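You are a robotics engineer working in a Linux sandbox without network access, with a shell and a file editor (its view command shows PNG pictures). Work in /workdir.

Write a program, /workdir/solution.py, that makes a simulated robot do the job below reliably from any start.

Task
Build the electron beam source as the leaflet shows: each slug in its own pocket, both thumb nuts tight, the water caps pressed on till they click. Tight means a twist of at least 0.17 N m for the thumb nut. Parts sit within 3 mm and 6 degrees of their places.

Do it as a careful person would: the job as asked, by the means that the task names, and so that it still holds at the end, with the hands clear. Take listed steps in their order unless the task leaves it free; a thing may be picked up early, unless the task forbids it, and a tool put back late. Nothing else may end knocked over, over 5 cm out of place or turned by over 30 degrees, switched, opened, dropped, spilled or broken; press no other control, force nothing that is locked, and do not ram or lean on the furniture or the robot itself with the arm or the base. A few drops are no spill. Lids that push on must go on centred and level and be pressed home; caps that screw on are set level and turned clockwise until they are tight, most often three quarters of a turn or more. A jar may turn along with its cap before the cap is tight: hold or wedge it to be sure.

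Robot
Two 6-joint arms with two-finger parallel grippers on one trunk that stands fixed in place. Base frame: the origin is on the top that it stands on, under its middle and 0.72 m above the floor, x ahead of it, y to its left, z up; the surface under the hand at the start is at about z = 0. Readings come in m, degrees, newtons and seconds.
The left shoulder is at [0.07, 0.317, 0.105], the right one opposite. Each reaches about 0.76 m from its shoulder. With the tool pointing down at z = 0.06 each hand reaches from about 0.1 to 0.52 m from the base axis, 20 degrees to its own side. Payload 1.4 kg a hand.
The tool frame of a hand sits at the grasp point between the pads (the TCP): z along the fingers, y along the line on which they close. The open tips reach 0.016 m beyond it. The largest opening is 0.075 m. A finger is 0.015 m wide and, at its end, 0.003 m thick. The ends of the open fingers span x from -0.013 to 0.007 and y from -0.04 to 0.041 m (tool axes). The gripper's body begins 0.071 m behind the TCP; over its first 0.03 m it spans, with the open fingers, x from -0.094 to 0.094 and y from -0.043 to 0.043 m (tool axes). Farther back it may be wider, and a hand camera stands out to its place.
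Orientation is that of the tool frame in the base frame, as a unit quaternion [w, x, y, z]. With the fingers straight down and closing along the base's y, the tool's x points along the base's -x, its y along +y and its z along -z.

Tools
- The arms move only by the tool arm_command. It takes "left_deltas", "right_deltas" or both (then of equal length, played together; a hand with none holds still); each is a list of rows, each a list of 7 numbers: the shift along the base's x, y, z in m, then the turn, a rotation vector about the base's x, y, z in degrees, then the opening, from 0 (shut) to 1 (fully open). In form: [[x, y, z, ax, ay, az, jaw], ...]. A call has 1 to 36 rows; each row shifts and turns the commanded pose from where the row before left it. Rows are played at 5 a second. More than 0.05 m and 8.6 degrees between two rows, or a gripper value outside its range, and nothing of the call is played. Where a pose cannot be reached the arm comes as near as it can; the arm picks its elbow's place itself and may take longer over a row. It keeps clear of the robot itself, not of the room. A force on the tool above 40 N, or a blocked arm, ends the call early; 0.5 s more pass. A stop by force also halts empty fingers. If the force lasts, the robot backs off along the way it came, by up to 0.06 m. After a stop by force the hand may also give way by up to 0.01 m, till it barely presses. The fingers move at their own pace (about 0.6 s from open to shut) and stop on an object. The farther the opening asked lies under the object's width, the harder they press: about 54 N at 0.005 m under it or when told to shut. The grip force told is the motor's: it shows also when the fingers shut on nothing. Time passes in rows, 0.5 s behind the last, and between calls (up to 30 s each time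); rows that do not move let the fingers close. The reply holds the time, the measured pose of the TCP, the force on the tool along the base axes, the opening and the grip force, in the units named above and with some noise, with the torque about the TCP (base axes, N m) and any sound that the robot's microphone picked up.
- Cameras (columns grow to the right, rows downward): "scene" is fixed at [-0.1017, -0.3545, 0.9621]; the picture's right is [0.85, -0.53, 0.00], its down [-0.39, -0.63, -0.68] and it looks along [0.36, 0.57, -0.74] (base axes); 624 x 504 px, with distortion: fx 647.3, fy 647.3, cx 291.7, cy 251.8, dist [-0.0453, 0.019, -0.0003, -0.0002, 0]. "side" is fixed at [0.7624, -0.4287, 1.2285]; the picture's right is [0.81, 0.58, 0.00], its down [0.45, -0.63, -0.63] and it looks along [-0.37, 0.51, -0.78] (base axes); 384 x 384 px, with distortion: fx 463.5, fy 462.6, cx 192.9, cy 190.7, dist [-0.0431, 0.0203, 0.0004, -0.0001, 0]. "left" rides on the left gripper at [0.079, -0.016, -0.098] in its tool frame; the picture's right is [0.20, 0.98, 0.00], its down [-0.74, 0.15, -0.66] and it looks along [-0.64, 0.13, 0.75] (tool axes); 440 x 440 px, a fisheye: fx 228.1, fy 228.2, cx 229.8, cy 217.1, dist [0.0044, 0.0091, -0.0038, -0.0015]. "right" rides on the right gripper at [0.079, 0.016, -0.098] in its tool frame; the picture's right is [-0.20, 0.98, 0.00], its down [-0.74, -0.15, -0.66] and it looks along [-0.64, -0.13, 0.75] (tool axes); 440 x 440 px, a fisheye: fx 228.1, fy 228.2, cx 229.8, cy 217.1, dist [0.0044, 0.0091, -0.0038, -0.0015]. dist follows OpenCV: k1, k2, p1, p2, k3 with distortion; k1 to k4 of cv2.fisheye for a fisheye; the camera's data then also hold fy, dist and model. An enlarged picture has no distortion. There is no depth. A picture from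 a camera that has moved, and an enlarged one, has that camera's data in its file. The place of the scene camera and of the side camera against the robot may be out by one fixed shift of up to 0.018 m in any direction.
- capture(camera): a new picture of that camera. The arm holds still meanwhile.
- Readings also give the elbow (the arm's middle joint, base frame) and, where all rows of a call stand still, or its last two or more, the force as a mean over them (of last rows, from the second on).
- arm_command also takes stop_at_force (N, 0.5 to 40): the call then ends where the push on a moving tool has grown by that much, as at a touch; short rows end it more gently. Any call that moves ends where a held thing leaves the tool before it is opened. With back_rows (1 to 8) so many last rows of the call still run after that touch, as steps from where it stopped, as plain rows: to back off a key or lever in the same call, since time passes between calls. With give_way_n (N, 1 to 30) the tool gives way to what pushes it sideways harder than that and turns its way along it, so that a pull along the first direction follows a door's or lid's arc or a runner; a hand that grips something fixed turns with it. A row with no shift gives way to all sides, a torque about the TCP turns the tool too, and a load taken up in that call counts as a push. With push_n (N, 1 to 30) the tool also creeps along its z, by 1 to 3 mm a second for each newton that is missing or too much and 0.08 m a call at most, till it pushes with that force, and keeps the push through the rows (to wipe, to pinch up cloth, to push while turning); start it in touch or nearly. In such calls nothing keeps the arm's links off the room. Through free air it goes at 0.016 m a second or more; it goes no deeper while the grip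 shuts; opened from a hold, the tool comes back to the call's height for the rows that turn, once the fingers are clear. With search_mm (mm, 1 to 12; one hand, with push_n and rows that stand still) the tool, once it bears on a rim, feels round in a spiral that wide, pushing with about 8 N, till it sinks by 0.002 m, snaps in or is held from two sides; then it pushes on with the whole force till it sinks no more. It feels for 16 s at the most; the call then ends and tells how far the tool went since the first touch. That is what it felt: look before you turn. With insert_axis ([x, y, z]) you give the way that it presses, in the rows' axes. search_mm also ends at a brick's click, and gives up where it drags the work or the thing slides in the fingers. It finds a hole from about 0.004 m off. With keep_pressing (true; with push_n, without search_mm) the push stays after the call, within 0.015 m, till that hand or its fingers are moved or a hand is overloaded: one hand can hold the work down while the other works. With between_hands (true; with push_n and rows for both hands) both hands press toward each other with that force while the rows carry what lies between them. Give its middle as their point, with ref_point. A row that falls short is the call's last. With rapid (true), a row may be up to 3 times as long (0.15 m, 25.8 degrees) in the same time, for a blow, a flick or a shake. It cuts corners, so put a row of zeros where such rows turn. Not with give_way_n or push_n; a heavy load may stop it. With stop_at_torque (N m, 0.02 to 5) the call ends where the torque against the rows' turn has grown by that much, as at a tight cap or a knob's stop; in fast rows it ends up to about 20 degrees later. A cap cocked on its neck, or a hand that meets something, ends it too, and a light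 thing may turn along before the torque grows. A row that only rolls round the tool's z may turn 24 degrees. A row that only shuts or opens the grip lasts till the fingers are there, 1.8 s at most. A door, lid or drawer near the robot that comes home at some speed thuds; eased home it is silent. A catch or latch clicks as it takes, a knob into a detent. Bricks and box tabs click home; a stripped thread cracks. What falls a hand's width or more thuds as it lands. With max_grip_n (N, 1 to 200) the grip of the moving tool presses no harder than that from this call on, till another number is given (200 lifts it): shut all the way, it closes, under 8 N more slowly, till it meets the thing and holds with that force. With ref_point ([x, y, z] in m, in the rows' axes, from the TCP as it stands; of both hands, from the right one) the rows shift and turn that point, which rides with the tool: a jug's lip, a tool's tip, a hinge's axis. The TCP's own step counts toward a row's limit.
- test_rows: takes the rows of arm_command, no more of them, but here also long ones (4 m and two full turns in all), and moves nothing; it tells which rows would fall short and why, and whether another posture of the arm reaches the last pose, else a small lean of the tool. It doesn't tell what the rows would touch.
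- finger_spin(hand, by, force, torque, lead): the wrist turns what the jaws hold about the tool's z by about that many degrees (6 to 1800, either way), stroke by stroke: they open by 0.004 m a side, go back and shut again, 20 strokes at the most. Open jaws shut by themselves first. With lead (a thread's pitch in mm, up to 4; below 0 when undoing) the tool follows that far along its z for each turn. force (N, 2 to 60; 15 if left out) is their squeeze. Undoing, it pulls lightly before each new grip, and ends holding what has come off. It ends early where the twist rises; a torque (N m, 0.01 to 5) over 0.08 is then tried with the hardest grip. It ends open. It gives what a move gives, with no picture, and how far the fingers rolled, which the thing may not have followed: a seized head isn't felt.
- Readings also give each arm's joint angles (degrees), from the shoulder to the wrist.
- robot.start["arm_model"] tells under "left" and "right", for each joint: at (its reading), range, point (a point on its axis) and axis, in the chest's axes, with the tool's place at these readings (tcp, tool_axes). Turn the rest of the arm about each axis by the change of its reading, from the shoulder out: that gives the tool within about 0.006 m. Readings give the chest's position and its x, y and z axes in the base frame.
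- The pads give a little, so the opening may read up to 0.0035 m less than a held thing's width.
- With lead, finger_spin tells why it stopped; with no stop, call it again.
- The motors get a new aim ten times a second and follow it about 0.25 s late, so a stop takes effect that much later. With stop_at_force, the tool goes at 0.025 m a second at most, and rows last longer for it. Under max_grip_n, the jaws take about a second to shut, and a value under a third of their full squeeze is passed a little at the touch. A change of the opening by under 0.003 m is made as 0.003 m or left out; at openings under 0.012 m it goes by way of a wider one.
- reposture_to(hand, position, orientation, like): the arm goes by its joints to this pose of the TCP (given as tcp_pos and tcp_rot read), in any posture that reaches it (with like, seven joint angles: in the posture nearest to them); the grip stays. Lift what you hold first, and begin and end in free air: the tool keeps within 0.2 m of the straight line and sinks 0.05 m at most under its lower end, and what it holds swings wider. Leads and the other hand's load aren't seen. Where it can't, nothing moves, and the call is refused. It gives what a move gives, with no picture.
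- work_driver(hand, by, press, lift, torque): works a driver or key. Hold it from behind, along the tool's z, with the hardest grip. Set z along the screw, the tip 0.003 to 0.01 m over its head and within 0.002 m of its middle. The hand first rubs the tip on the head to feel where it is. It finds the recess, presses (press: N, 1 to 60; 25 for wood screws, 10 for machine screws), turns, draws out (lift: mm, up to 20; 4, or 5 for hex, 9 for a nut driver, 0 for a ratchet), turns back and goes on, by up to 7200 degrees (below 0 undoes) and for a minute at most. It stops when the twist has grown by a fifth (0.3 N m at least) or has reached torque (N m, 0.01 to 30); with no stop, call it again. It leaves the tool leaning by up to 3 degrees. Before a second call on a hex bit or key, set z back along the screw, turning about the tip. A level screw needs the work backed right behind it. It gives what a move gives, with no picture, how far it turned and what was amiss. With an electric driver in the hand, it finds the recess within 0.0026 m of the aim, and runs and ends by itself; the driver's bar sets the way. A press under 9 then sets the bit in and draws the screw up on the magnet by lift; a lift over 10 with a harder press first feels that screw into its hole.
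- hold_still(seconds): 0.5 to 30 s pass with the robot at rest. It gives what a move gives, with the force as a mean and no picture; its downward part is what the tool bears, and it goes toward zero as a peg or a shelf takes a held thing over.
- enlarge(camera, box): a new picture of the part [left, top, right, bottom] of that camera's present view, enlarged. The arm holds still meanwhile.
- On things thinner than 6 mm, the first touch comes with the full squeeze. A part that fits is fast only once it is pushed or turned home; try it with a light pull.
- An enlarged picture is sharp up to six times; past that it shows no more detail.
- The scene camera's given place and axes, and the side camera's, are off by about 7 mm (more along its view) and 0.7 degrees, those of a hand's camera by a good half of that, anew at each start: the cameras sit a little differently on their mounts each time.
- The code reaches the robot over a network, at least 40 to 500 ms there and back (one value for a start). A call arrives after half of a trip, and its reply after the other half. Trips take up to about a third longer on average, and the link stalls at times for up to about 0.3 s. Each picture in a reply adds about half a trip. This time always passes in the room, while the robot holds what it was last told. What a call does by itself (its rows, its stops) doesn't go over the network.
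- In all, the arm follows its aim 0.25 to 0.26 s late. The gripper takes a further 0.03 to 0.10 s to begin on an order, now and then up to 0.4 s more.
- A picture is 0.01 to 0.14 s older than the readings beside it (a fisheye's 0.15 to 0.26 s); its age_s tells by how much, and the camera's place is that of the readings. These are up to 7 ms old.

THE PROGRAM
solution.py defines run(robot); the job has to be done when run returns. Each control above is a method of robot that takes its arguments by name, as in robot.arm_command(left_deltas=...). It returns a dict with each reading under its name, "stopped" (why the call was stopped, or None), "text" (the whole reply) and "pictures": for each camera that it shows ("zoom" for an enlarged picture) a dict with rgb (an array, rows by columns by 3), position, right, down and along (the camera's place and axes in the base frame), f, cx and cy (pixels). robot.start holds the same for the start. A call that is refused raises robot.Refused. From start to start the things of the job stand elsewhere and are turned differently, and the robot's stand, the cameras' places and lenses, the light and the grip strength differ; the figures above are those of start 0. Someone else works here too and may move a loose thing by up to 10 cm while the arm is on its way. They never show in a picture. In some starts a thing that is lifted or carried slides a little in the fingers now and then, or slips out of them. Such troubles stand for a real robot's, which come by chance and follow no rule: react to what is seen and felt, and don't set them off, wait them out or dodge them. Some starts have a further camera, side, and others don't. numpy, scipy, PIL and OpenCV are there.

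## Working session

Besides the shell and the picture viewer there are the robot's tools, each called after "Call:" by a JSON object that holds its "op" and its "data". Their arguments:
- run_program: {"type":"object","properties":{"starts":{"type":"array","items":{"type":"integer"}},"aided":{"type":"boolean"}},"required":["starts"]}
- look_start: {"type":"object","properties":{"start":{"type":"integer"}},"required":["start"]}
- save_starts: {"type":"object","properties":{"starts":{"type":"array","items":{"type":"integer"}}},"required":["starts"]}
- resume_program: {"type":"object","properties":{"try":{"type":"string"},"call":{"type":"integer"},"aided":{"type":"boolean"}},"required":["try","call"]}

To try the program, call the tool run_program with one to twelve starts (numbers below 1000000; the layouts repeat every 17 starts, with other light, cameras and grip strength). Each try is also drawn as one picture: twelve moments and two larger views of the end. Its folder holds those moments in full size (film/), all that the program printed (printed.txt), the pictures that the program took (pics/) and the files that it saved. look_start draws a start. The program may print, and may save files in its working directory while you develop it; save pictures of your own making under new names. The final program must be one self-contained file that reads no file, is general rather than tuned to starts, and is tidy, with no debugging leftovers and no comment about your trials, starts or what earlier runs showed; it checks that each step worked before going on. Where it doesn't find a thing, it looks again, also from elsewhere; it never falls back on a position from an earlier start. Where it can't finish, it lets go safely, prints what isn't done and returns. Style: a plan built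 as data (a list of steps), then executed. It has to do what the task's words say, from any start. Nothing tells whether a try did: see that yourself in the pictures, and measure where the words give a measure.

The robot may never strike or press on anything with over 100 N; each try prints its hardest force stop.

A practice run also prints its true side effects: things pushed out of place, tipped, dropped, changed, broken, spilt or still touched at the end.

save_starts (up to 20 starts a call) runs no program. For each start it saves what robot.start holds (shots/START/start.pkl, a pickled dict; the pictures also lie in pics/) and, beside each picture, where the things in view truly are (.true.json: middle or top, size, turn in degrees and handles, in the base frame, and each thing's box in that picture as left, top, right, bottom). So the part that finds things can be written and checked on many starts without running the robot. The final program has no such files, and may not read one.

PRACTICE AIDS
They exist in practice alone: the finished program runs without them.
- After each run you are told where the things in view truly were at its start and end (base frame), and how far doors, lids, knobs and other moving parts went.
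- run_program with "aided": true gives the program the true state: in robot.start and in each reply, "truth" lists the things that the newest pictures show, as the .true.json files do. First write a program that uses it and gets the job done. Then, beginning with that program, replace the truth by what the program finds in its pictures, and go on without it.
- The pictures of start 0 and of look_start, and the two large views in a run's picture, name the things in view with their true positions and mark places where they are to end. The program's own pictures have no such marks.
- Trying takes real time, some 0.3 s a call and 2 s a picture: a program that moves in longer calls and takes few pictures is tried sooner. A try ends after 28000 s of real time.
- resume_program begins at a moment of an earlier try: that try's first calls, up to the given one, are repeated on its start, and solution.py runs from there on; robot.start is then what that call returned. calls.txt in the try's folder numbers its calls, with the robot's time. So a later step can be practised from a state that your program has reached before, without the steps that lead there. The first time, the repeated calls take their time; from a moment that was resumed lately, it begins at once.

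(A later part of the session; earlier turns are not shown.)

View /workdir/pics/a.png

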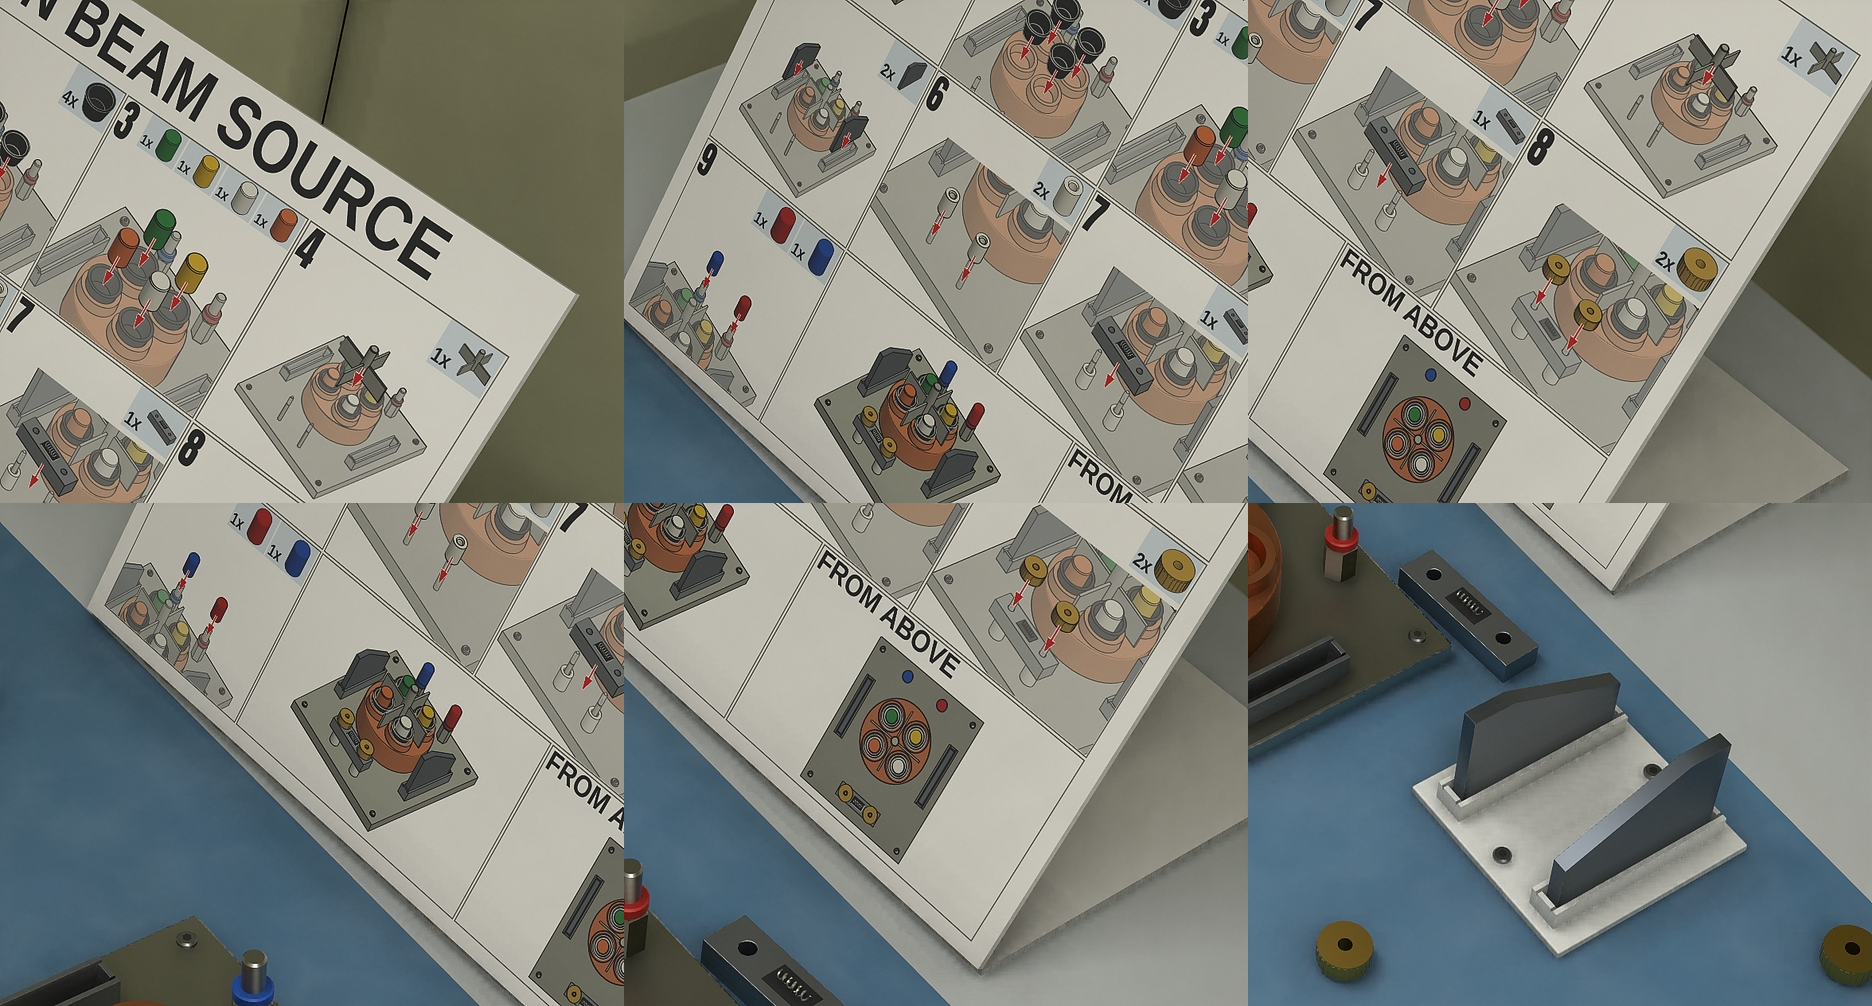

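View /workdir/pics/s0.png

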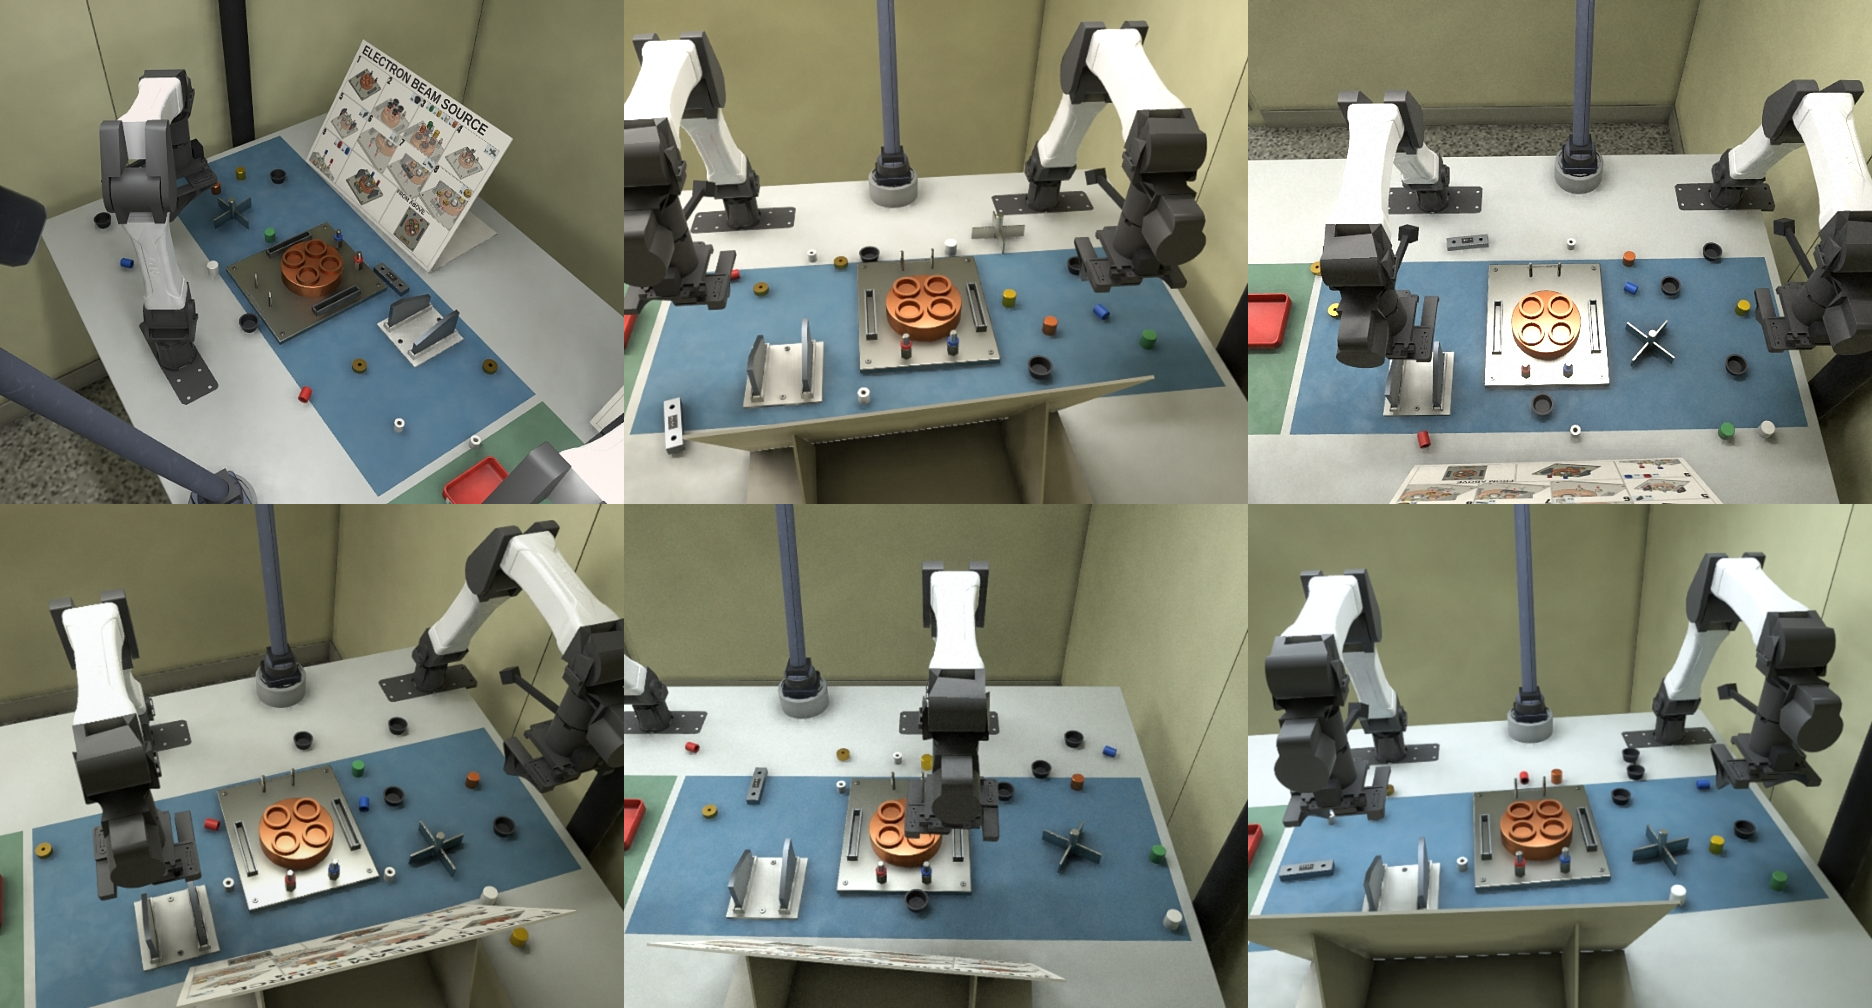

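View /workdir/pics/s1.png

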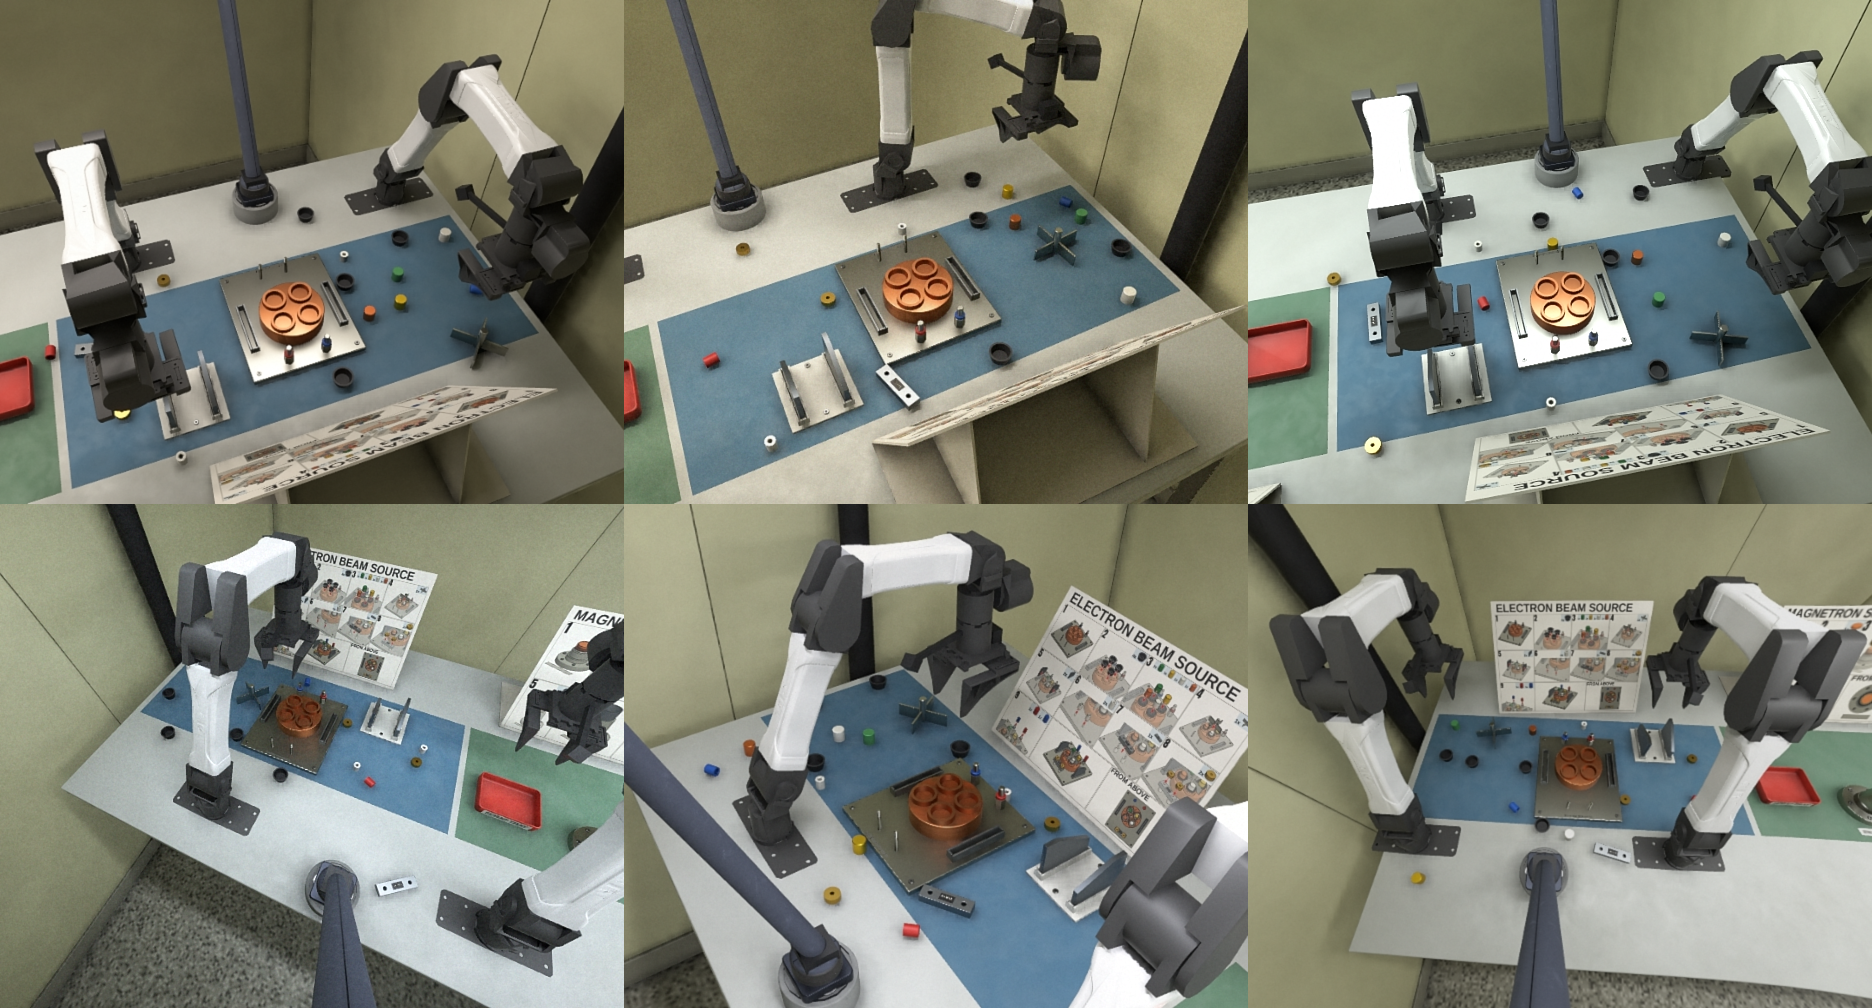

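View /workdir/pics/s2.png

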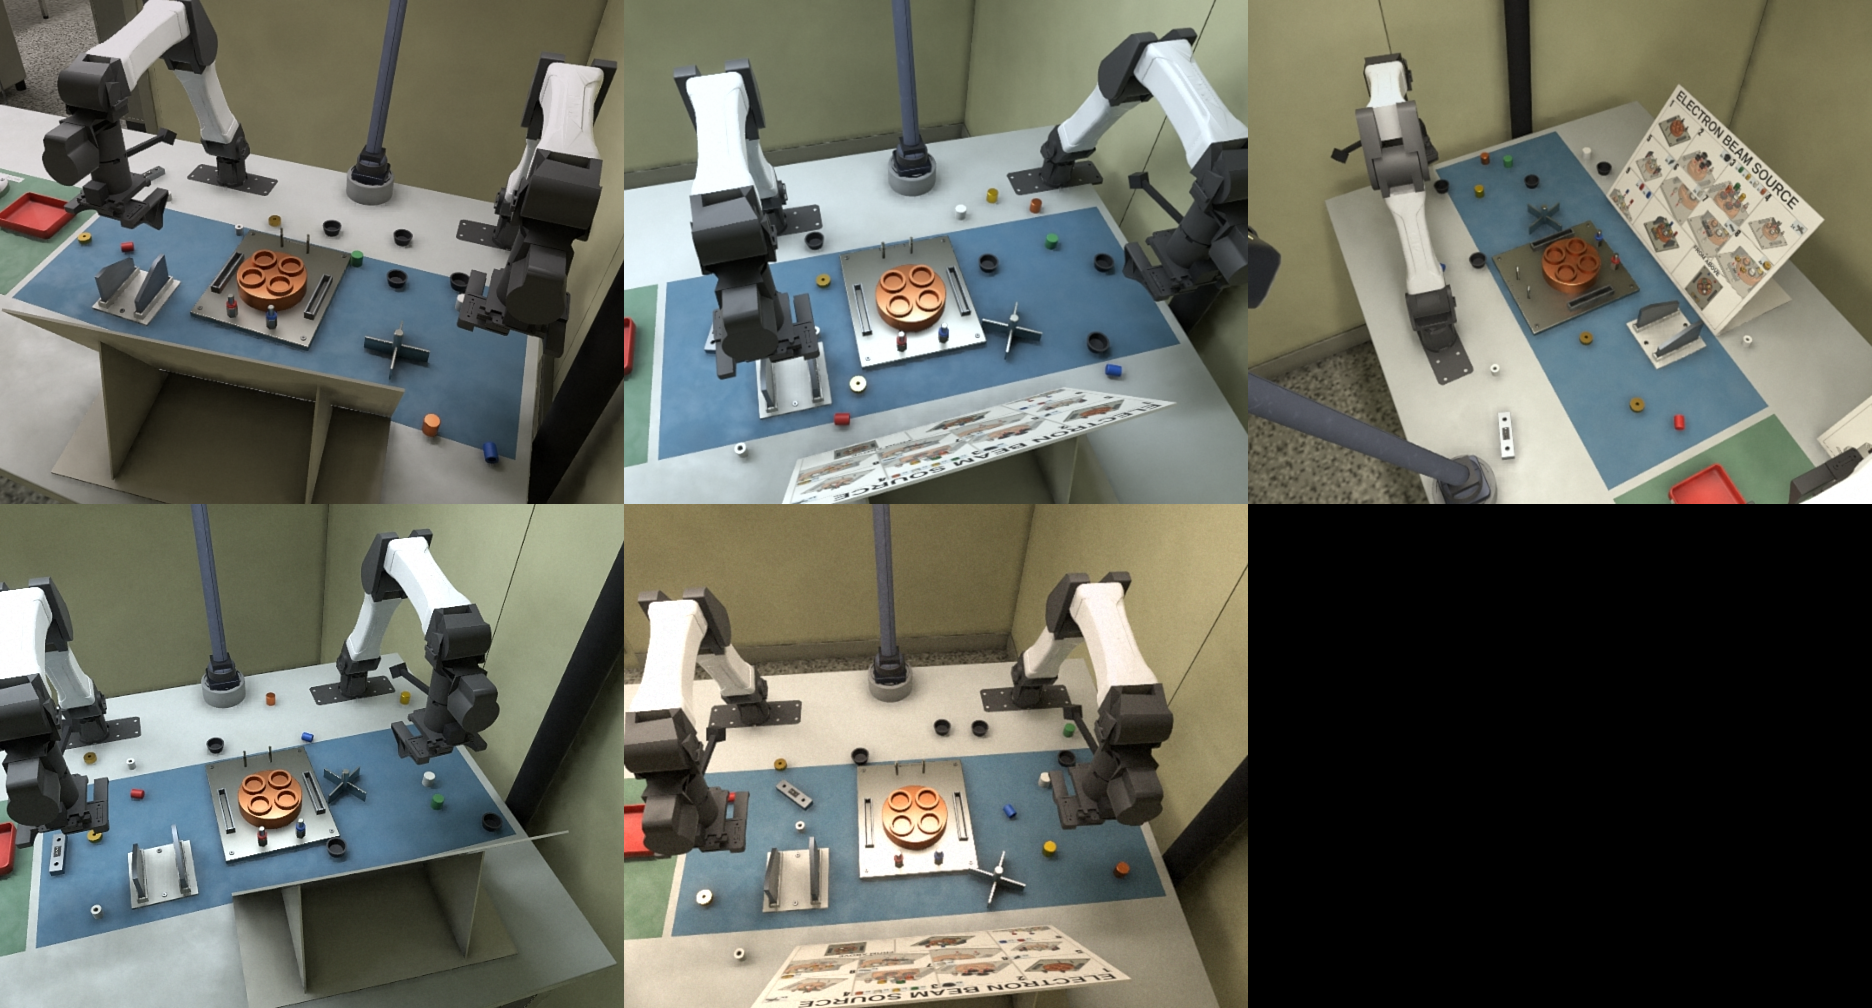

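```bash
cd /workdir; python3 -c "
import pickle,json,numpy as np
np.set_printoptions(precision=3,suppress=True)
for i in range(17):
    s=pickle.load(open(f'shots/{i}/start.pkl','rb'))
    P=s['pictures']
    print(i,list(P),'scene',P['scene']['position'],P['scene']['f'],P['scene']['rgb'].shape,'side',P['side']['position'] if 'side' in P else None,'L',s['left_tcp_pos'],'R',s['right_tcp_pos'],s['chest position'], s['arm_model']['left']['point'][0],P['left']['f'],P['left']['rgb'].shape)
for i in range(17):
    T=json.load(open(f'shots/{i}/pics/000_scene.true.json'))['things']
    print(i,' '.join(f\"{t['name'].split()[0][:4]}({t['centre'][0]*1000:.0f},{t['centre'][1]*1000:.0f}\"+(f\",{t['yaw']:.0f})\" if t['name'][:4] in ('pole','emit','divi') else ')') for t in T))
"
```

```text
0 ['scene', 'right', 'left', 'side'] scene [-0.102 -0.354  0.962] 647.3 (504, 624, 3) side [ 0.762 -0.429  1.228] L [0.1584, 0.5394, 0.1323] R [0.3984, -0.2971, 0.1312] [-0.0, 0.0, 0.1049] [0.06, 0.3, -0.0409] 228.1 (440, 440, 3)
1 ['scene', 'right', 'left', 'side'] scene [ 1.025 -0.047  0.694] 594.5 (504, 624, 3) side [-0.041 -0.036  1.075] L [0.3995, 0.2969, 0.1158] R [0.3993, -0.2968, 0.1309] [-0.0001, 0.0001, 0.1051] [0.06, 0.3, -0.0409] 228.1 (440, 440, 3)
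2 ['scene', 'right', 'left', 'side'] scene [ 0.823 -0.089  0.962] 595.1 (504, 624, 3) side [-0.156  0.273  0.962] L [0.3982, 0.297, 0.1322] R [0.3985, -0.2973, 0.1312] [-0.0002, -0.0001, 0.1051] [0.06, 0.3, -0.0409] 228.1 (440, 440, 3)
3 ['scene', 'right', 'left', 'side'] scene [ 0.898 -0.254  0.848] 614.3 (504, 624, 3) side [-0.626 -0.86   0.676] L [0.3983, 0.2974, 0.1263] R [0.3991, -0.2972, 0.1311] [0.0001, -0.0, 0.105] [0.06, 0.3, -0.0409] 228.1 (440, 440, 3)
4 ['scene', 'right', 'left', 'side'] scene [1.01  0.286 0.822] 625.8 (504, 624, 3) side [-0.226 -0.476  0.748] L [0.3987, 0.2972, 0.1219] R [0.3999, -0.2972, 0.1309] [0.0001, 0.0001, 0.105] [0.06, 0.3, -0.0409] 228.1 (440, 440, 3)
5 ['scene', 'right', 'left', 'side'] scene [ 1.066 -0.103  0.633] 545.8 (504, 624, 3) side [-0.193 -0.937  0.962] L [0.3989, 0.2972, 0.1297] R [0.3993, -0.2971, 0.1308] [0.0001, 0.0002, 0.105] [0.06, 0.3, -0.0409] 228.1 (440, 440, 3)
6 ['scene', 'right', 'left', 'side'] scene [ 0.873 -0.217  0.868] 554.9 (504, 624, 3) side [-0.165 -0.208  1.098] L [0.3991, 0.2969, 0.1262] R [0.3982, -0.297, 0.1312] [0.0, -0.0002, 0.1051] [0.06, 0.3, -0.0409] 228.1 (440, 440, 3)
7 ['scene', 'right', 'left', 'side'] scene [ 0.954 -0.049  0.788] 596.2 (504, 624, 3) side [-0.14  -0.273  0.974] L [0.1589, 0.5396, 0.1343] R [0.3991, -0.2969, 0.1307] [-0.0, 0.0, 0.1049] [0.06, 0.3, -0.0409] 228.1 (440, 440, 3)
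8 ['scene', 'right', 'left', 'side'] scene [ 0.852 -0.211  0.867] 525.4 (504, 624, 3) side [-0.039 -0.122  1.069] L [0.3996, 0.2969, 0.1111] R [0.3983, -0.2977, 0.1312] [0.0001, 0.0001, 0.1048] [0.06, 0.3, -0.0409] 228.1 (440, 440, 3)
9 ['scene', 'right', 'left', 'side'] scene [-0.084  0.034  0.609] 288.0 (504, 624, 3) side [1.019 0.231 1.211] L [0.3981, 0.2974, 0.1324] R [0.3971, -0.2972, 0.1314] [0.0, 0.0001, 0.105] [0.06, 0.3, -0.0409] 228.1 (440, 440, 3)
10 ['scene', 'right', 'left', 'side'] scene [-0.133 -0.469  0.776] 675.2 (504, 624, 3) side [0.936 0.306 0.817] L [0.3981, 0.2971, 0.1381] R [0.3984, -0.2972, 0.131] [-0.0001, -0.0, 0.1049] [0.06, 0.3, -0.0409] 228.1 (440, 440, 3)
11 ['scene', 'right', 'left', 'side'] scene [-0.076  0.005  0.61 ] 256.7 (504, 624, 3) side [ 0.631 -0.387  0.876] L [0.3963, 0.2974, 0.1324] R [0.3967, -0.2979, 0.1312] [0.0, -0.0, 0.1049] [0.06, 0.3, -0.0409] 228.1 (440, 440, 3)
12 ['scene', 'right', 'left', 'side'] scene [1.016 0.225 0.688] 562.6 (504, 624, 3) side [-0.852 -1.92   0.804] L [0.3995, 0.2968, 0.1167] R [0.3976, -0.2972, 0.1308] [0.0002, 0.0001, 0.105] [0.06, 0.3, -0.0409] 228.1 (440, 440, 3)
13 ['scene', 'right', 'left', 'side'] scene [ 0.844 -0.199  0.804] 558.6 (504, 624, 3) side [-0.079  0.051  1.036] L [0.3998, 0.297, 0.119] R [0.3976, -0.2975, 0.1321] [-0.0001, 0.0002, 0.1049] [0.06, 0.3, -0.0409] 228.1 (440, 440, 3)
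14 ['scene', 'right', 'left', 'side'] scene [-0.001 -0.317  0.973] 584.3 (504, 624, 3) side [0.878 0.174 0.971] L [0.086, 0.6423, 0.1284] R [0.3974, -0.2973, 0.1314] [-0.0001, -0.0001, 0.1048] [0.06, 0.3, -0.0409] 228.1 (440, 440, 3)
15 ['scene', 'right', 'left', 'side'] scene [ 0.98  -0.095  0.779] 526.7 (504, 624, 3) side [-0.307 -0.841  0.996] L [0.3978, 0.2972, 0.1331] R [0.3978, -0.297, 0.1311] [0.0, -0.0, 0.1051] [0.06, 0.3, -0.0409] 228.1 (440, 440, 3)
16 ['scene', 'right', 'left', 'side'] scene [ 0.841 -0.029  0.881] 527.8 (504, 624, 3) side [-0.133 -0.727  1.146] L [0.3988, 0.2968, 0.1319] R [0.3987, -0.2978, 0.131] [-0.0002, 0.0, 0.105] [0.06, 0.3, -0.0409] 228.1 (440, 440, 3)
0 cruc(452,610) copp(315,649) cruc(199,286) alum(203,439) cruc(66,688) nitr(385,663) cruc(318,732) chro(343,458) divi(309,556,11) pole(455,145,-90) pole(455,75,90) cera(305,-21) cera(389,-108) emit(485,235,-86) thum(507,-15) thum(317,106)
1 cruc(205,-57) copp(407,220) cruc(486,183) alum(199,92) cruc(269,307) nitr(340,169) cruc(265,385) chro(450,364) divi(163,187,0) pole(455,-155,-90) pole(455,-225,90) cera(511,-75) cera(196,-160) emit(534,-334,-166) thum(274,-243) thum(218,-108)
2 cruc(278,155) copp(218,85) cruc(435,247) alum(546,275) cruc(499,-83) nitr(326,280) cruc(204,246) chro(548,210) divi(392,104,137) pole(455,-255,-90) pole(455,-325,90) cera(543,-32) cera(180,-23) emit(171,-223,96) thum(227,-505) thum(318,-455)
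3 cruc(325,111) copp(332,258) cruc(169,184) alum(546,176) cruc(154,0) nitr(618,186) cruc(437,262) chro(249,73) divi(445,135,-82) pole(455,-255,-90) pole(455,-325,90) cera(413,-200) cera(466,45) emit(241,-339,116) thum(267,-474) thum(338,-325)
4 cruc(201,467) copp(233,528) cruc(255,395) alum(512,626) cruc(482,245) nitr(184,257) cruc(118,539) chro(392,633) divi(378,495,-120) pole(455,45,-90) pole(455,-25,90) cera(172,202) cera(246,104) emit(241,-51,0) thum(305,-122) thum(160,98)
5 cruc(195,189) copp(195,32) cruc(385,330) alum(517,168) cruc(270,141) nitr(419,267) cruc(134,194) chro(508,331) divi(418,172,-169) pole(455,-205,-90) pole(455,-275,90) cera(271,-381) cera(412,-149) emit(396,-393,94) thum(266,-302) thum(196,-291)
6 cruc(64,94) copp(351,115) cruc(195,257) alum(220,351) cruc(457,16) nitr(347,182) cruc(265,102) chro(284,207) divi(475,275,135) pole(405,-205,-90) pole(405,-275,90) cera(203,126) cera(502,-275) emit(257,-375,-102) thum(393,-351) thum(140,-233)
7 cruc(116,466) copp(271,474) cruc(233,415) alum(516,550) cruc(524,291) nitr(185,510) cruc(416,614) chro(313,599) divi(359,508,-173) pole(455,45,-90) pole(455,-25,90) cera(191,271) cera(516,-77) emit(507,122,-165) thum(109,-20) thum(296,84)
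8 cruc(143,-69) copp(282,99) cruc(113,165) alum(279,290) cruc(522,57) nitr(214,-59) cruc(270,47) chro(386,107) divi(487,185,-19) pole(455,-255,-90) pole(455,-325,90) cera(182,-209) cera(539,-139) emit(316,-424,-178) thum(546,-434) thum(199,-500)
9 cruc(179,521) copp(154,409) cruc(247,352) alum(380,544) cruc(295,608) nitr(550,425) cruc(187,196) chro(444,555) divi(387,380,-38) pole(455,45,-90) pole(455,-25,90) cera(405,-100) cera(285,39) emit(60,-115,-54) thum(359,-92) thum(406,103)
10 cruc(410,571) copp(103,505) cruc(265,577) alum(260,456) cruc(428,300) nitr(159,188) cruc(187,406) chro(303,418) divi(425,422,34) pole(405,-5,-90) pole(405,-75,90) cera(172,354) cera(423,159) emit(215,30,124) thum(445,66) thum(80,125)
11 cruc(284,281) copp(382,52) cruc(268,207) alum(87,-53) cruc(259,61) nitr(-25,266) cruc(105,9) chro(389,282) divi(368,162,101) pole(355,-255,-90) pole(355,-325,90) cera(118,-400) cera(411,-97) emit(53,-150,-104) thum(312,-392) thum(182,-192)
12 cruc(142,105) copp(535,235) cruc(261,122) alum(282,240) cruc(163,-31) nitr(224,331) cruc(228,227) chro(236,41) divi(421,159,-86) pole(455,-255,-90) pole(455,-325,90) cera(232,-200) cera(181,-393) emit(127,-477,159) thum(178,-147) thum(363,-470)
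13 cruc(132,-220) copp(141,222) cruc(306,291) alum(124,70) cruc(258,83) nitr(94,146) cruc(460,207) chro(237,217) divi(405,75,-119) pole(405,-255,-90) pole(405,-325,90) cera(506,-373) cera(333,-244) emit(290,-403,163) thum(228,-217) thum(441,-190)
14 cruc(575,561) copp(331,720) cruc(399,598) alum(562,626) cruc(203,677) nitr(276,621) cruc(196,433) chro(377,685) divi(374,477,22) pole(455,145,-90) pole(455,75,90) cera(128,182) cera(582,27) emit(97,61,-109) thum(327,9) thum(311,169)
15 cruc(509,411) copp(58,99) cruc(176,-50) alum(381,344) cruc(277,341) nitr(133,403) cruc(487,114) chro(439,334) divi(352,176,-55) pole(455,-155,-90) pole(455,-225,90) cera(506,-298) cera(183,-225) emit(372,-363,177) thum(349,-300) thum(142,-308)
16 cruc(202,-73) copp(490,380) cruc(241,344) alum(290,288) cruc(139,102) nitr(438,262) cruc(148,181) chro(169,369) divi(488,156,65) pole(455,-155,-90) pole(455,-225,90) cera(355,-187) cera(581,-274) emit(281,-203,-132) thum(479,-346) thum(207,-234)
```

```bash
cd /workdir; cat > solution.py <<'EOF'
import numpy as np, cv2, time, pickle, os, sys
def run(robot):
    print(os.getcwd(), sys.version, os.cpu_count())
    def show(r):
        print({k:(v if k not in('pictures',) else list(v)) for k,v in r.items() if k not in('truth','text') and not k.startswith('right')})
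    t=time.time()
    r=robot.arm_command(left_deltas=[[0.02,-0.019,0.0,0,0,0,1]]*10)
    print(time.time()-t); show(r); print(r['text'])
    t=time.time()
    r=robot.hold_still(seconds=0.5); print(time.time()-t); show(r)
    t=time.time()
    r=robot.capture(camera='left'); print(time.time()-t); show(r)
    print({k:v for k,v in r['pictures']['left'].items() if k!='rgb'})
    for b in ([0,0,440,440],[110,100,350,340],[150,130,310,290],[190,170,264,244],[100,20,260,180],[0,100,150,250]):
        t=time.time()
        r=robot.enlarge(camera='left',box=b); print(time.time()-t); print(r['text'])
        p=r['pictures']['zoom']
        print(p['rgb'].shape,{k:v for k,v in p.items() if k!='rgb'})
    t=time.time()
    r=robot.test_rows(left_deltas=[[0.5,0,0.0,0,0,0,1]]); print(time.time()-t); show(r); print(r['text'])
    t=time.time()
    r=robot.arm_command(left_deltas=[[0.0,0,0.0,0,0,0,0]]*2)
    print(time.time()-t); show(r)
    r=robot.enlarge(camera='left',box=[170,150,290,270])
    print([m for m in dir(robot) if not m.startswith('_')])
EOF
```

```text
(no output)
```

Call:
{"op": "run_program", "data": {"starts": [0]}}

```text
start 0: the program ran to its end; ended at 9 s after 12 calls; force stops 0; side effects: none; picture: runs/003_start0/film.png
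truly, at the start (base frame, m): crucible liner middle [0.452, 0.61, 0.009], turned -100.0 degrees; copper slug middle [0.315, 0.649, 0.012], turned -141.0 degrees; crucible liner middle [0.199, 0.286, 0.009], turned 119.0 degrees; alumina slug middle [0.203, 0.439, 0.012], turned -143.0 degrees; crucible liner middle [0.066, 0.688, 0.009], turned 26.0 degrees; nitride slug middle [0.385, 0.663, 0.012], turned 68.0 degrees; crucible liner middle [0.318, 0.732, 0.009], turned -101.0 degrees; chromia slug middle [0.343, 0.458, 0.012], turned -47.0 degrees; divider cross middle [0.309, 0.556, 0.026], turned 11.0 degrees; pole piece middle [0.455, 0.145, 0.038], turned -90.0 degrees; pole piece middle [0.455, 0.075, 0.038], turned 90.0 degrees; ceramic insulator middle [0.305, -0.021, 0.009], turned -143.0 degrees; ceramic insulator middle [0.389, -0.108, 0.009], turned 91.0 degrees; emitter block middle [0.485, 0.235, 0.007], turned -86.0 degrees; thumb nut middle [0.507, -0.015, 0.007], turned 11.0 degrees; thumb nut middle [0.317, 0.106, 0.007], turned -125.0 degrees
truly, at the end (base frame, m): crucible liner middle [0.452, 0.61, 0.009], turned -100.0 degrees; copper slug middle [0.315, 0.649, 0.012], turned -141.0 degrees; crucible liner middle [0.199, 0.286, 0.009], turned 119.0 degrees; alumina slug middle [0.203, 0.439, 0.012], turned -143.0 degrees; crucible liner middle [0.066, 0.688, 0.009], turned 26.0 degrees; nitride slug middle [0.385, 0.663, 0.012], turned 68.0 degrees; crucible liner middle [0.318, 0.732, 0.009], turned -101.0 degrees; chromia slug middle [0.343, 0.458, 0.012], turned -47.0 degrees; divider cross middle [0.309, 0.556, 0.026], turned 11.0 degrees; pole piece middle [0.455, 0.145, 0.038], turned -90.0 degrees; pole piece middle [0.455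, 0.075, 0.038], turned 90.0 degrees; ceramic insulator middle [0.305, -0.021, 0.009], turned -143.0 degrees; ceramic insulator middle [0.389, -0.108, 0.009], turned 91.0 degrees; emitter block middle [0.485, 0.235, 0.007], turned -86.0 degrees; thumb nut middle [0.507, -0.015, 0.007], turned 11.0 degrees; thumb nut middle [0.317, 0.106, 0.007], turned -125.0 degrees
n
(440, 440, 3) {'position': array([0.282 , 0.335 , 0.2279]), 'right': array([-0.2033,  0.9791,  0.0033]), 'down': array([0.7379, 0.151 , 0.6579]), 'along': array([ 0.6436,  0.1362, -0.7531]), 'f': 338.3, 'cx': 219.3, 'cy': 213.3, 'age_s': 0.206}
0.9749927520751953
2.50 times; it has an f, cx and cy of its own
(440, 440, 3) {'position': array([0.282 , 0.335 , 0.2279]), 'right': array([-0.2033,  0.9791,  0.0033]), 'down': array([0.7379, 0.151 , 0.6579]), 'along': array([ 0.6436,  0.1362, -0.7531]), 'f': 571.2, 'cx': 219.3, 'cy': 240.9, 'age_s': 0.206}
0.8138844966888428
5.80 times; it has an f, cx and cy of its own
(440, 440, 3) {'position': array([0.282 , 0.335 , 0.2279]), 'right': array([-0.2033,  0.9791,  0.0033]), 'down': array([0.7379, 0.151 , 0.6579]), 'along': array([ 0.6436,  0.1362, -0.7531]), 'f': 1323.7, 'cx': 236.6, 'cy': 280.7, 'age_s': 0.212}
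0.8153555393218994
1.59 times; it has an f, cx and cy of its own
(440, 440, 3) {'position': array([0.282 , 0.335 , 0.2279]), 'right': array([-0.2033,  0.9791,  0.0033]), 'down': array([0.7379, 0.151 , 0.6579]), 'along': array([ 0.6436,  0.1362, -0.7531]), 'f': 363.0, 'cx': 352.0, 'cy': 499.6, 'age_s': 0.221}
0.7962558269500732
0.81 times; it has an f, cx and cy of its own
(440, 440, 3) {'position': array([0.282 , 0.335 , 0.2279]), 'right': array([-0.2033,  0.9791,  0.0033]), 'down': array([0.7379, 0.151 , 0.6579]), 'along': array([ 0.6436,  0.1362, -0.7531]), 'f': 185.7, 'cx': 398.0, 'cy': 398.0, 'age_s': 0.211}
0.2811763286590576
{'stopped': None, 'left hand would fall short': 'row 1 (row 1: joint 4 at its end (1 is at the shoulder); short by 0.426 m and 0.0 degrees; no clear posture reaches the last pose from here)', 'pictures': []}
left hand would fall short: row 1 (row 1: joint 4 at its end (1 is at the shoulder); short by 0.426 m and 0.0 degrees; no clear posture reaches the last pose from here)
0.9908783435821533
{'stopped': None, 'time': 8.7, 'left_tcp_pos': [0.3597, 0.351, 0.1297], 'left_tcp_rot': [-0.003, -0.003, 1.0, 0.0], 'left_contact_force': [1.1, 0.2, 0.3], 'left_mean force': [-0.04, -0.26, -0.13], 'left_wrist_torque': [0.0, -0.01, -0.01], 'left_width': 0.0, 'left_grasp_force': 41.4, 'left_joint angles': [-8.4, 16.9, 0.0, 84.1, 79.3, 90.0, -8.2], 'left_elbow': [0.1559, 0.3138, 0.358], "left joints allow a turn about the tool's z of": [110.0, -130.0], 'chest position': [-0.0, 0.0, 0.1049], 'chest axes': [[1.0, 0.0, 0.0], [0.0, 1.0, 0.0], [0.0, 0.0, 1.0]], 'pictures': []}
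['Refused', 'start']
```

```bash
cd /workdir; cat runs/003_start0/printed.txt | head -c 5000; ls runs/003_start0/pics; python3 -c "
import cv2,numpy as np,glob
f=sorted(glob.glob('runs/003_start0/pics/*.png'))[4:]
print(f)
ims=[cv2.imread(x) for x in f]
while len(ims)<8: ims.append(ims[0]*0)
cv2.imwrite('pics/a.png',np.vstack([np.hstack(ims[:4]),np.hstack(ims[4:8])]))"
```

```text
/workdir/runs/003_start0 3.13.15 (main, Aug  5 2026, 12:25:43) [GCC 15.3.0] 2
1.8950319290161133
{'stopped': None, 'time': 2.7, 'left_tcp_pos': [0.3603, 0.3505, 0.1306], 'left_tcp_rot': [0.0, 0.0, 1.0, 0.001], 'left_contact_force': [-2.0, -0.3, -0.8], 'left_wrist_torque': [0.0, -0.01, -0.04], 'left_width': 0.0751, 'left_grasp_force': 0.1, 'left_joint angles': [-8.3, 16.7, 0.0, 84.1, 79.1, 90.1, -8.2], 'left_elbow': [0.1551, 0.3139, 0.3581], "left joints allow a turn about the tool's z of": [110.0, -130.0], 'chest position': [-0.0, 0.0, 0.1049], 'chest axes': [[1.0, 0.0, 0.0], [0.0, 1.0, 0.0], [0.0, 0.0, 1.0]], 'pictures': []}
time: 2.7
left_tcp_pos: [0.3603, 0.3505, 0.1306]
left_tcp_rot: [0.0, 0.0, 1.0, 0.001]
left_contact_force: [-2.0, -0.3, -0.8]
left_wrist_torque: [0.0, -0.01, -0.04]
left_width: 0.0751
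left_grasp_force: 0.1
left_joint angles: [-8.3, 16.7, 0.0, 84.1, 79.1, 90.1, -8.2]
left_elbow: [0.1551, 0.3139, 0.3581]
right_tcp_pos: [0.3984, -0.297, 0.1312]
right_tcp_rot: [0.002, 0.002, 1.0, 0.002]
right_contact_force: [0.7, 0.0, 0.3]
right_wrist_torque: [0.03, 0.0, -0.01]
right_width: 0.0751
right_grasp_force: 0.0
right_joint angles: [0.3, 24.8, 0.0, 72.8, 82.2, 89.8, 0.5]
right_elbow: [0.1909, -0.2989, 0.3449]
left joints allow a turn about the tool's z of: [110.0, -130.0]
chest position: [-0.0, 0.0, 0.1049]
chest axes: [[1.0, 0.0, 0.0], [0.0, 1.0, 0.0], [0.0, 0.0, 1.0]]
0.8349795341491699
{'stopped': None, 'time': 3.9, 'left_tcp_pos': [0.3605, 0.3505, 0.1305], 'left_tcp_rot': [0.001, 0.0, 1.0, 0.001], 'left_contact_force': [-1.5, -0.2, -1.0], 'left_mean force': [-1.65, -0.26, -0.8], 'left_wrist_torque': [-0.04, -0.04, -0.02], 'left_width': 0.0751, 'left_grasp_force': 0.0, 'left_joint angles': [-8.3, 16.7, 0.0, 84.1, 79.1, 90.1, -8.3], 'left_elbow': [0.1551, 0.3139, 0.3581], 'chest position': [-0.0, 0.0, 0.1049], 'chest axes': [[1.0, 0.0, 0.0], [0.0, 1.0, 0.0], [0.0, 0.0, 1.0]], 'pictures': []}
1.1129624843597412
{'stopped': None, 'taken': '', 'pictures': ['left']}
{'position': array([0.282 , 0.335 , 0.2279]), 'right': array([-0.2033,  0.9791,  0.0033]), 'down': array([0.7379, 0.151 , 0.6579]), 'along': array([ 0.6436,  0.1362, -0.7531]), 'f': 228.1, 'cx': 229.8, 'cy': 217.1, 'fy': 228.2, 'dist': array([ 0.0044,  0.0091, -0.0038, -0.0015]), 'model': 'fisheye', 'age_s': 0.234}
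0.7180385589599609
0.45 times; it has an f, cx and cy of its own
(440, 440, 3) {'position': array([0.282 , 0.335 , 0.2279]), 'right': array([-0.2033,  0.9791,  0.0033]), 'down': array([0.7379, 0.151 , 0.6579]), 'along': array([ 0.6436,  0.1362, -0.7531]), 'f': 102.6, 'cx': 219.8, 'cy': 219.8, 'age_s': 0.21}
0.7770111560821533
1.48 times; it has an f, cx and cy of its own
(440, 440, 3) {'position': array([0.282 , 0.335 , 0.2279]), 'right': array([-0.2033,  0.9791,  0.0033]), 'down': array([0.7379, 0.151 , 0.6579]), 'along': array([ 0.6436,  0.1362, -0.7531]), 'f': 338.3, 'cx': 219.3, 'cy': 213.3, 'age_s': 0.206}
0.9749927520751953
2.50 times; it has an f, cx and cy of its own
(440, 440, 3) {'position': array([0.282 , 0.335 , 0.2279]), 'right': array([-0.2033,  0.9791,  0.0033]), 'down': array([0.7379, 0.151 , 0.6579]), 'along': array([ 0.6436,  0.1362, -0.7531]), 'f': 571.2, 'cx': 219.3, 'cy': 240.9, 'age_s': 0.206}
0.8138844966888428
5.80 times; it has an f, cx and cy of its own
(440, 440, 3) {'position': array([0.282 , 0.335 , 0.2279]), 'right': array([-0.2033,  0.9791,  0.0033]), 'down': array([0.7379, 0.151 , 0.6579]), 'along': array([ 0.6436,  0.1362, -0.7531]), 'f': 1323.7, 'cx': 236.6, 'cy': 280.7, 'age_s': 0.212}
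0.8153555393218994
1.59 times; it has an f, cx and cy of its own
(440, 440, 3) {'position': array([0.282 , 0.335 , 0.2279]), 'right': array([-0.2033,  0.9791,  0.0033]), 'down': array([0.7379, 0.151 , 0.6579]), 'along': array([ 0.6436,  0.1362, -0.7531]), 'f': 363.0, 'cx': 352.0, 'cy': 499.6, 'age_s': 0.221}
0.7962558269500732
0.81 times; it has an f, cx and cy of its own
(440, 440, 3) {'position': array([0.282 , 0.335 , 0.2279]), 'right': array([-0.2033,  0.9791,  0.0033]), 'down': array([0.7379, 0.151 , 0.6579]), 'along': array([ 0.6436,  0.1362, -0.7531]), 'f': 185.7, 'cx': 398.0, 'cy': 398.0, 'age_s': 0.211}
0.2811763286590576
{'stopped': None, 'left hand would fall short': 'row 1 (row 1: joint 4 at its end (1 is at the shoulder); short by 0.426 m and 0.0 degrees; no clear posture reaches the last pose from here)', 'pictures': []}
left hand would fall short: row 1 (row 1: joint 4 at its end (1 is at the shoulder); short by 0.426 m and 0.0 degrees; no clear posture reaches the last pose from here)
0.9908783435821533
{'stopped': None, 'time': 8.7, 'left_tcp_pos': [0.3597, 0.351, 0.1297], 'left_tcp_rot': [-0.003, -0.003, 1.0, 0.0], 'left_contact_force': [1.1, 0.2, 0.3], 'left_mean force': [-0.04, -0.26, -0.13], 'left_wrist_torque': [0.0, -0.01, -0.01], 'left_width': 0.0, 'left_grasp_force': 41.4, 'left_joint angles': [-8.4, 16.9, 0.0, 84.1, 79.3, 90.0, -8.2], 'left_elbow': [0.1559, 0.3138, 0.358], "left joints a000_left.json
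000_left.png
000_right.json
000_right.png
000_scene.json
000_scene.png
000_side.json
000_side.png
003_left.json
003_left.png
004_zoom.json
004_zoom.png
005_zoom.json
005_zoom.png
007_zoom.json
007_zoom.png
008_zoom.json
008_zoom.png
009_zoom.json
009_zoom.png
010_zoom.json
010_zoom.png
013_zoom.json
013_zoom.png
['runs/003_start0/pics/003_left.png', 'runs/003_start0/pics/004_zoom.png', 'runs/003_start0/pics/005_zoom.png', 'runs/003_start0/pics/007_zoom.png', 'runs/003_start0/pics/008_zoom.png', 'runs/003_start0/pics/009_zoom.png', 'runs/003_start0/pics/010_zoom.png', 'runs/003_start0/pics/013_zoom.png']
```

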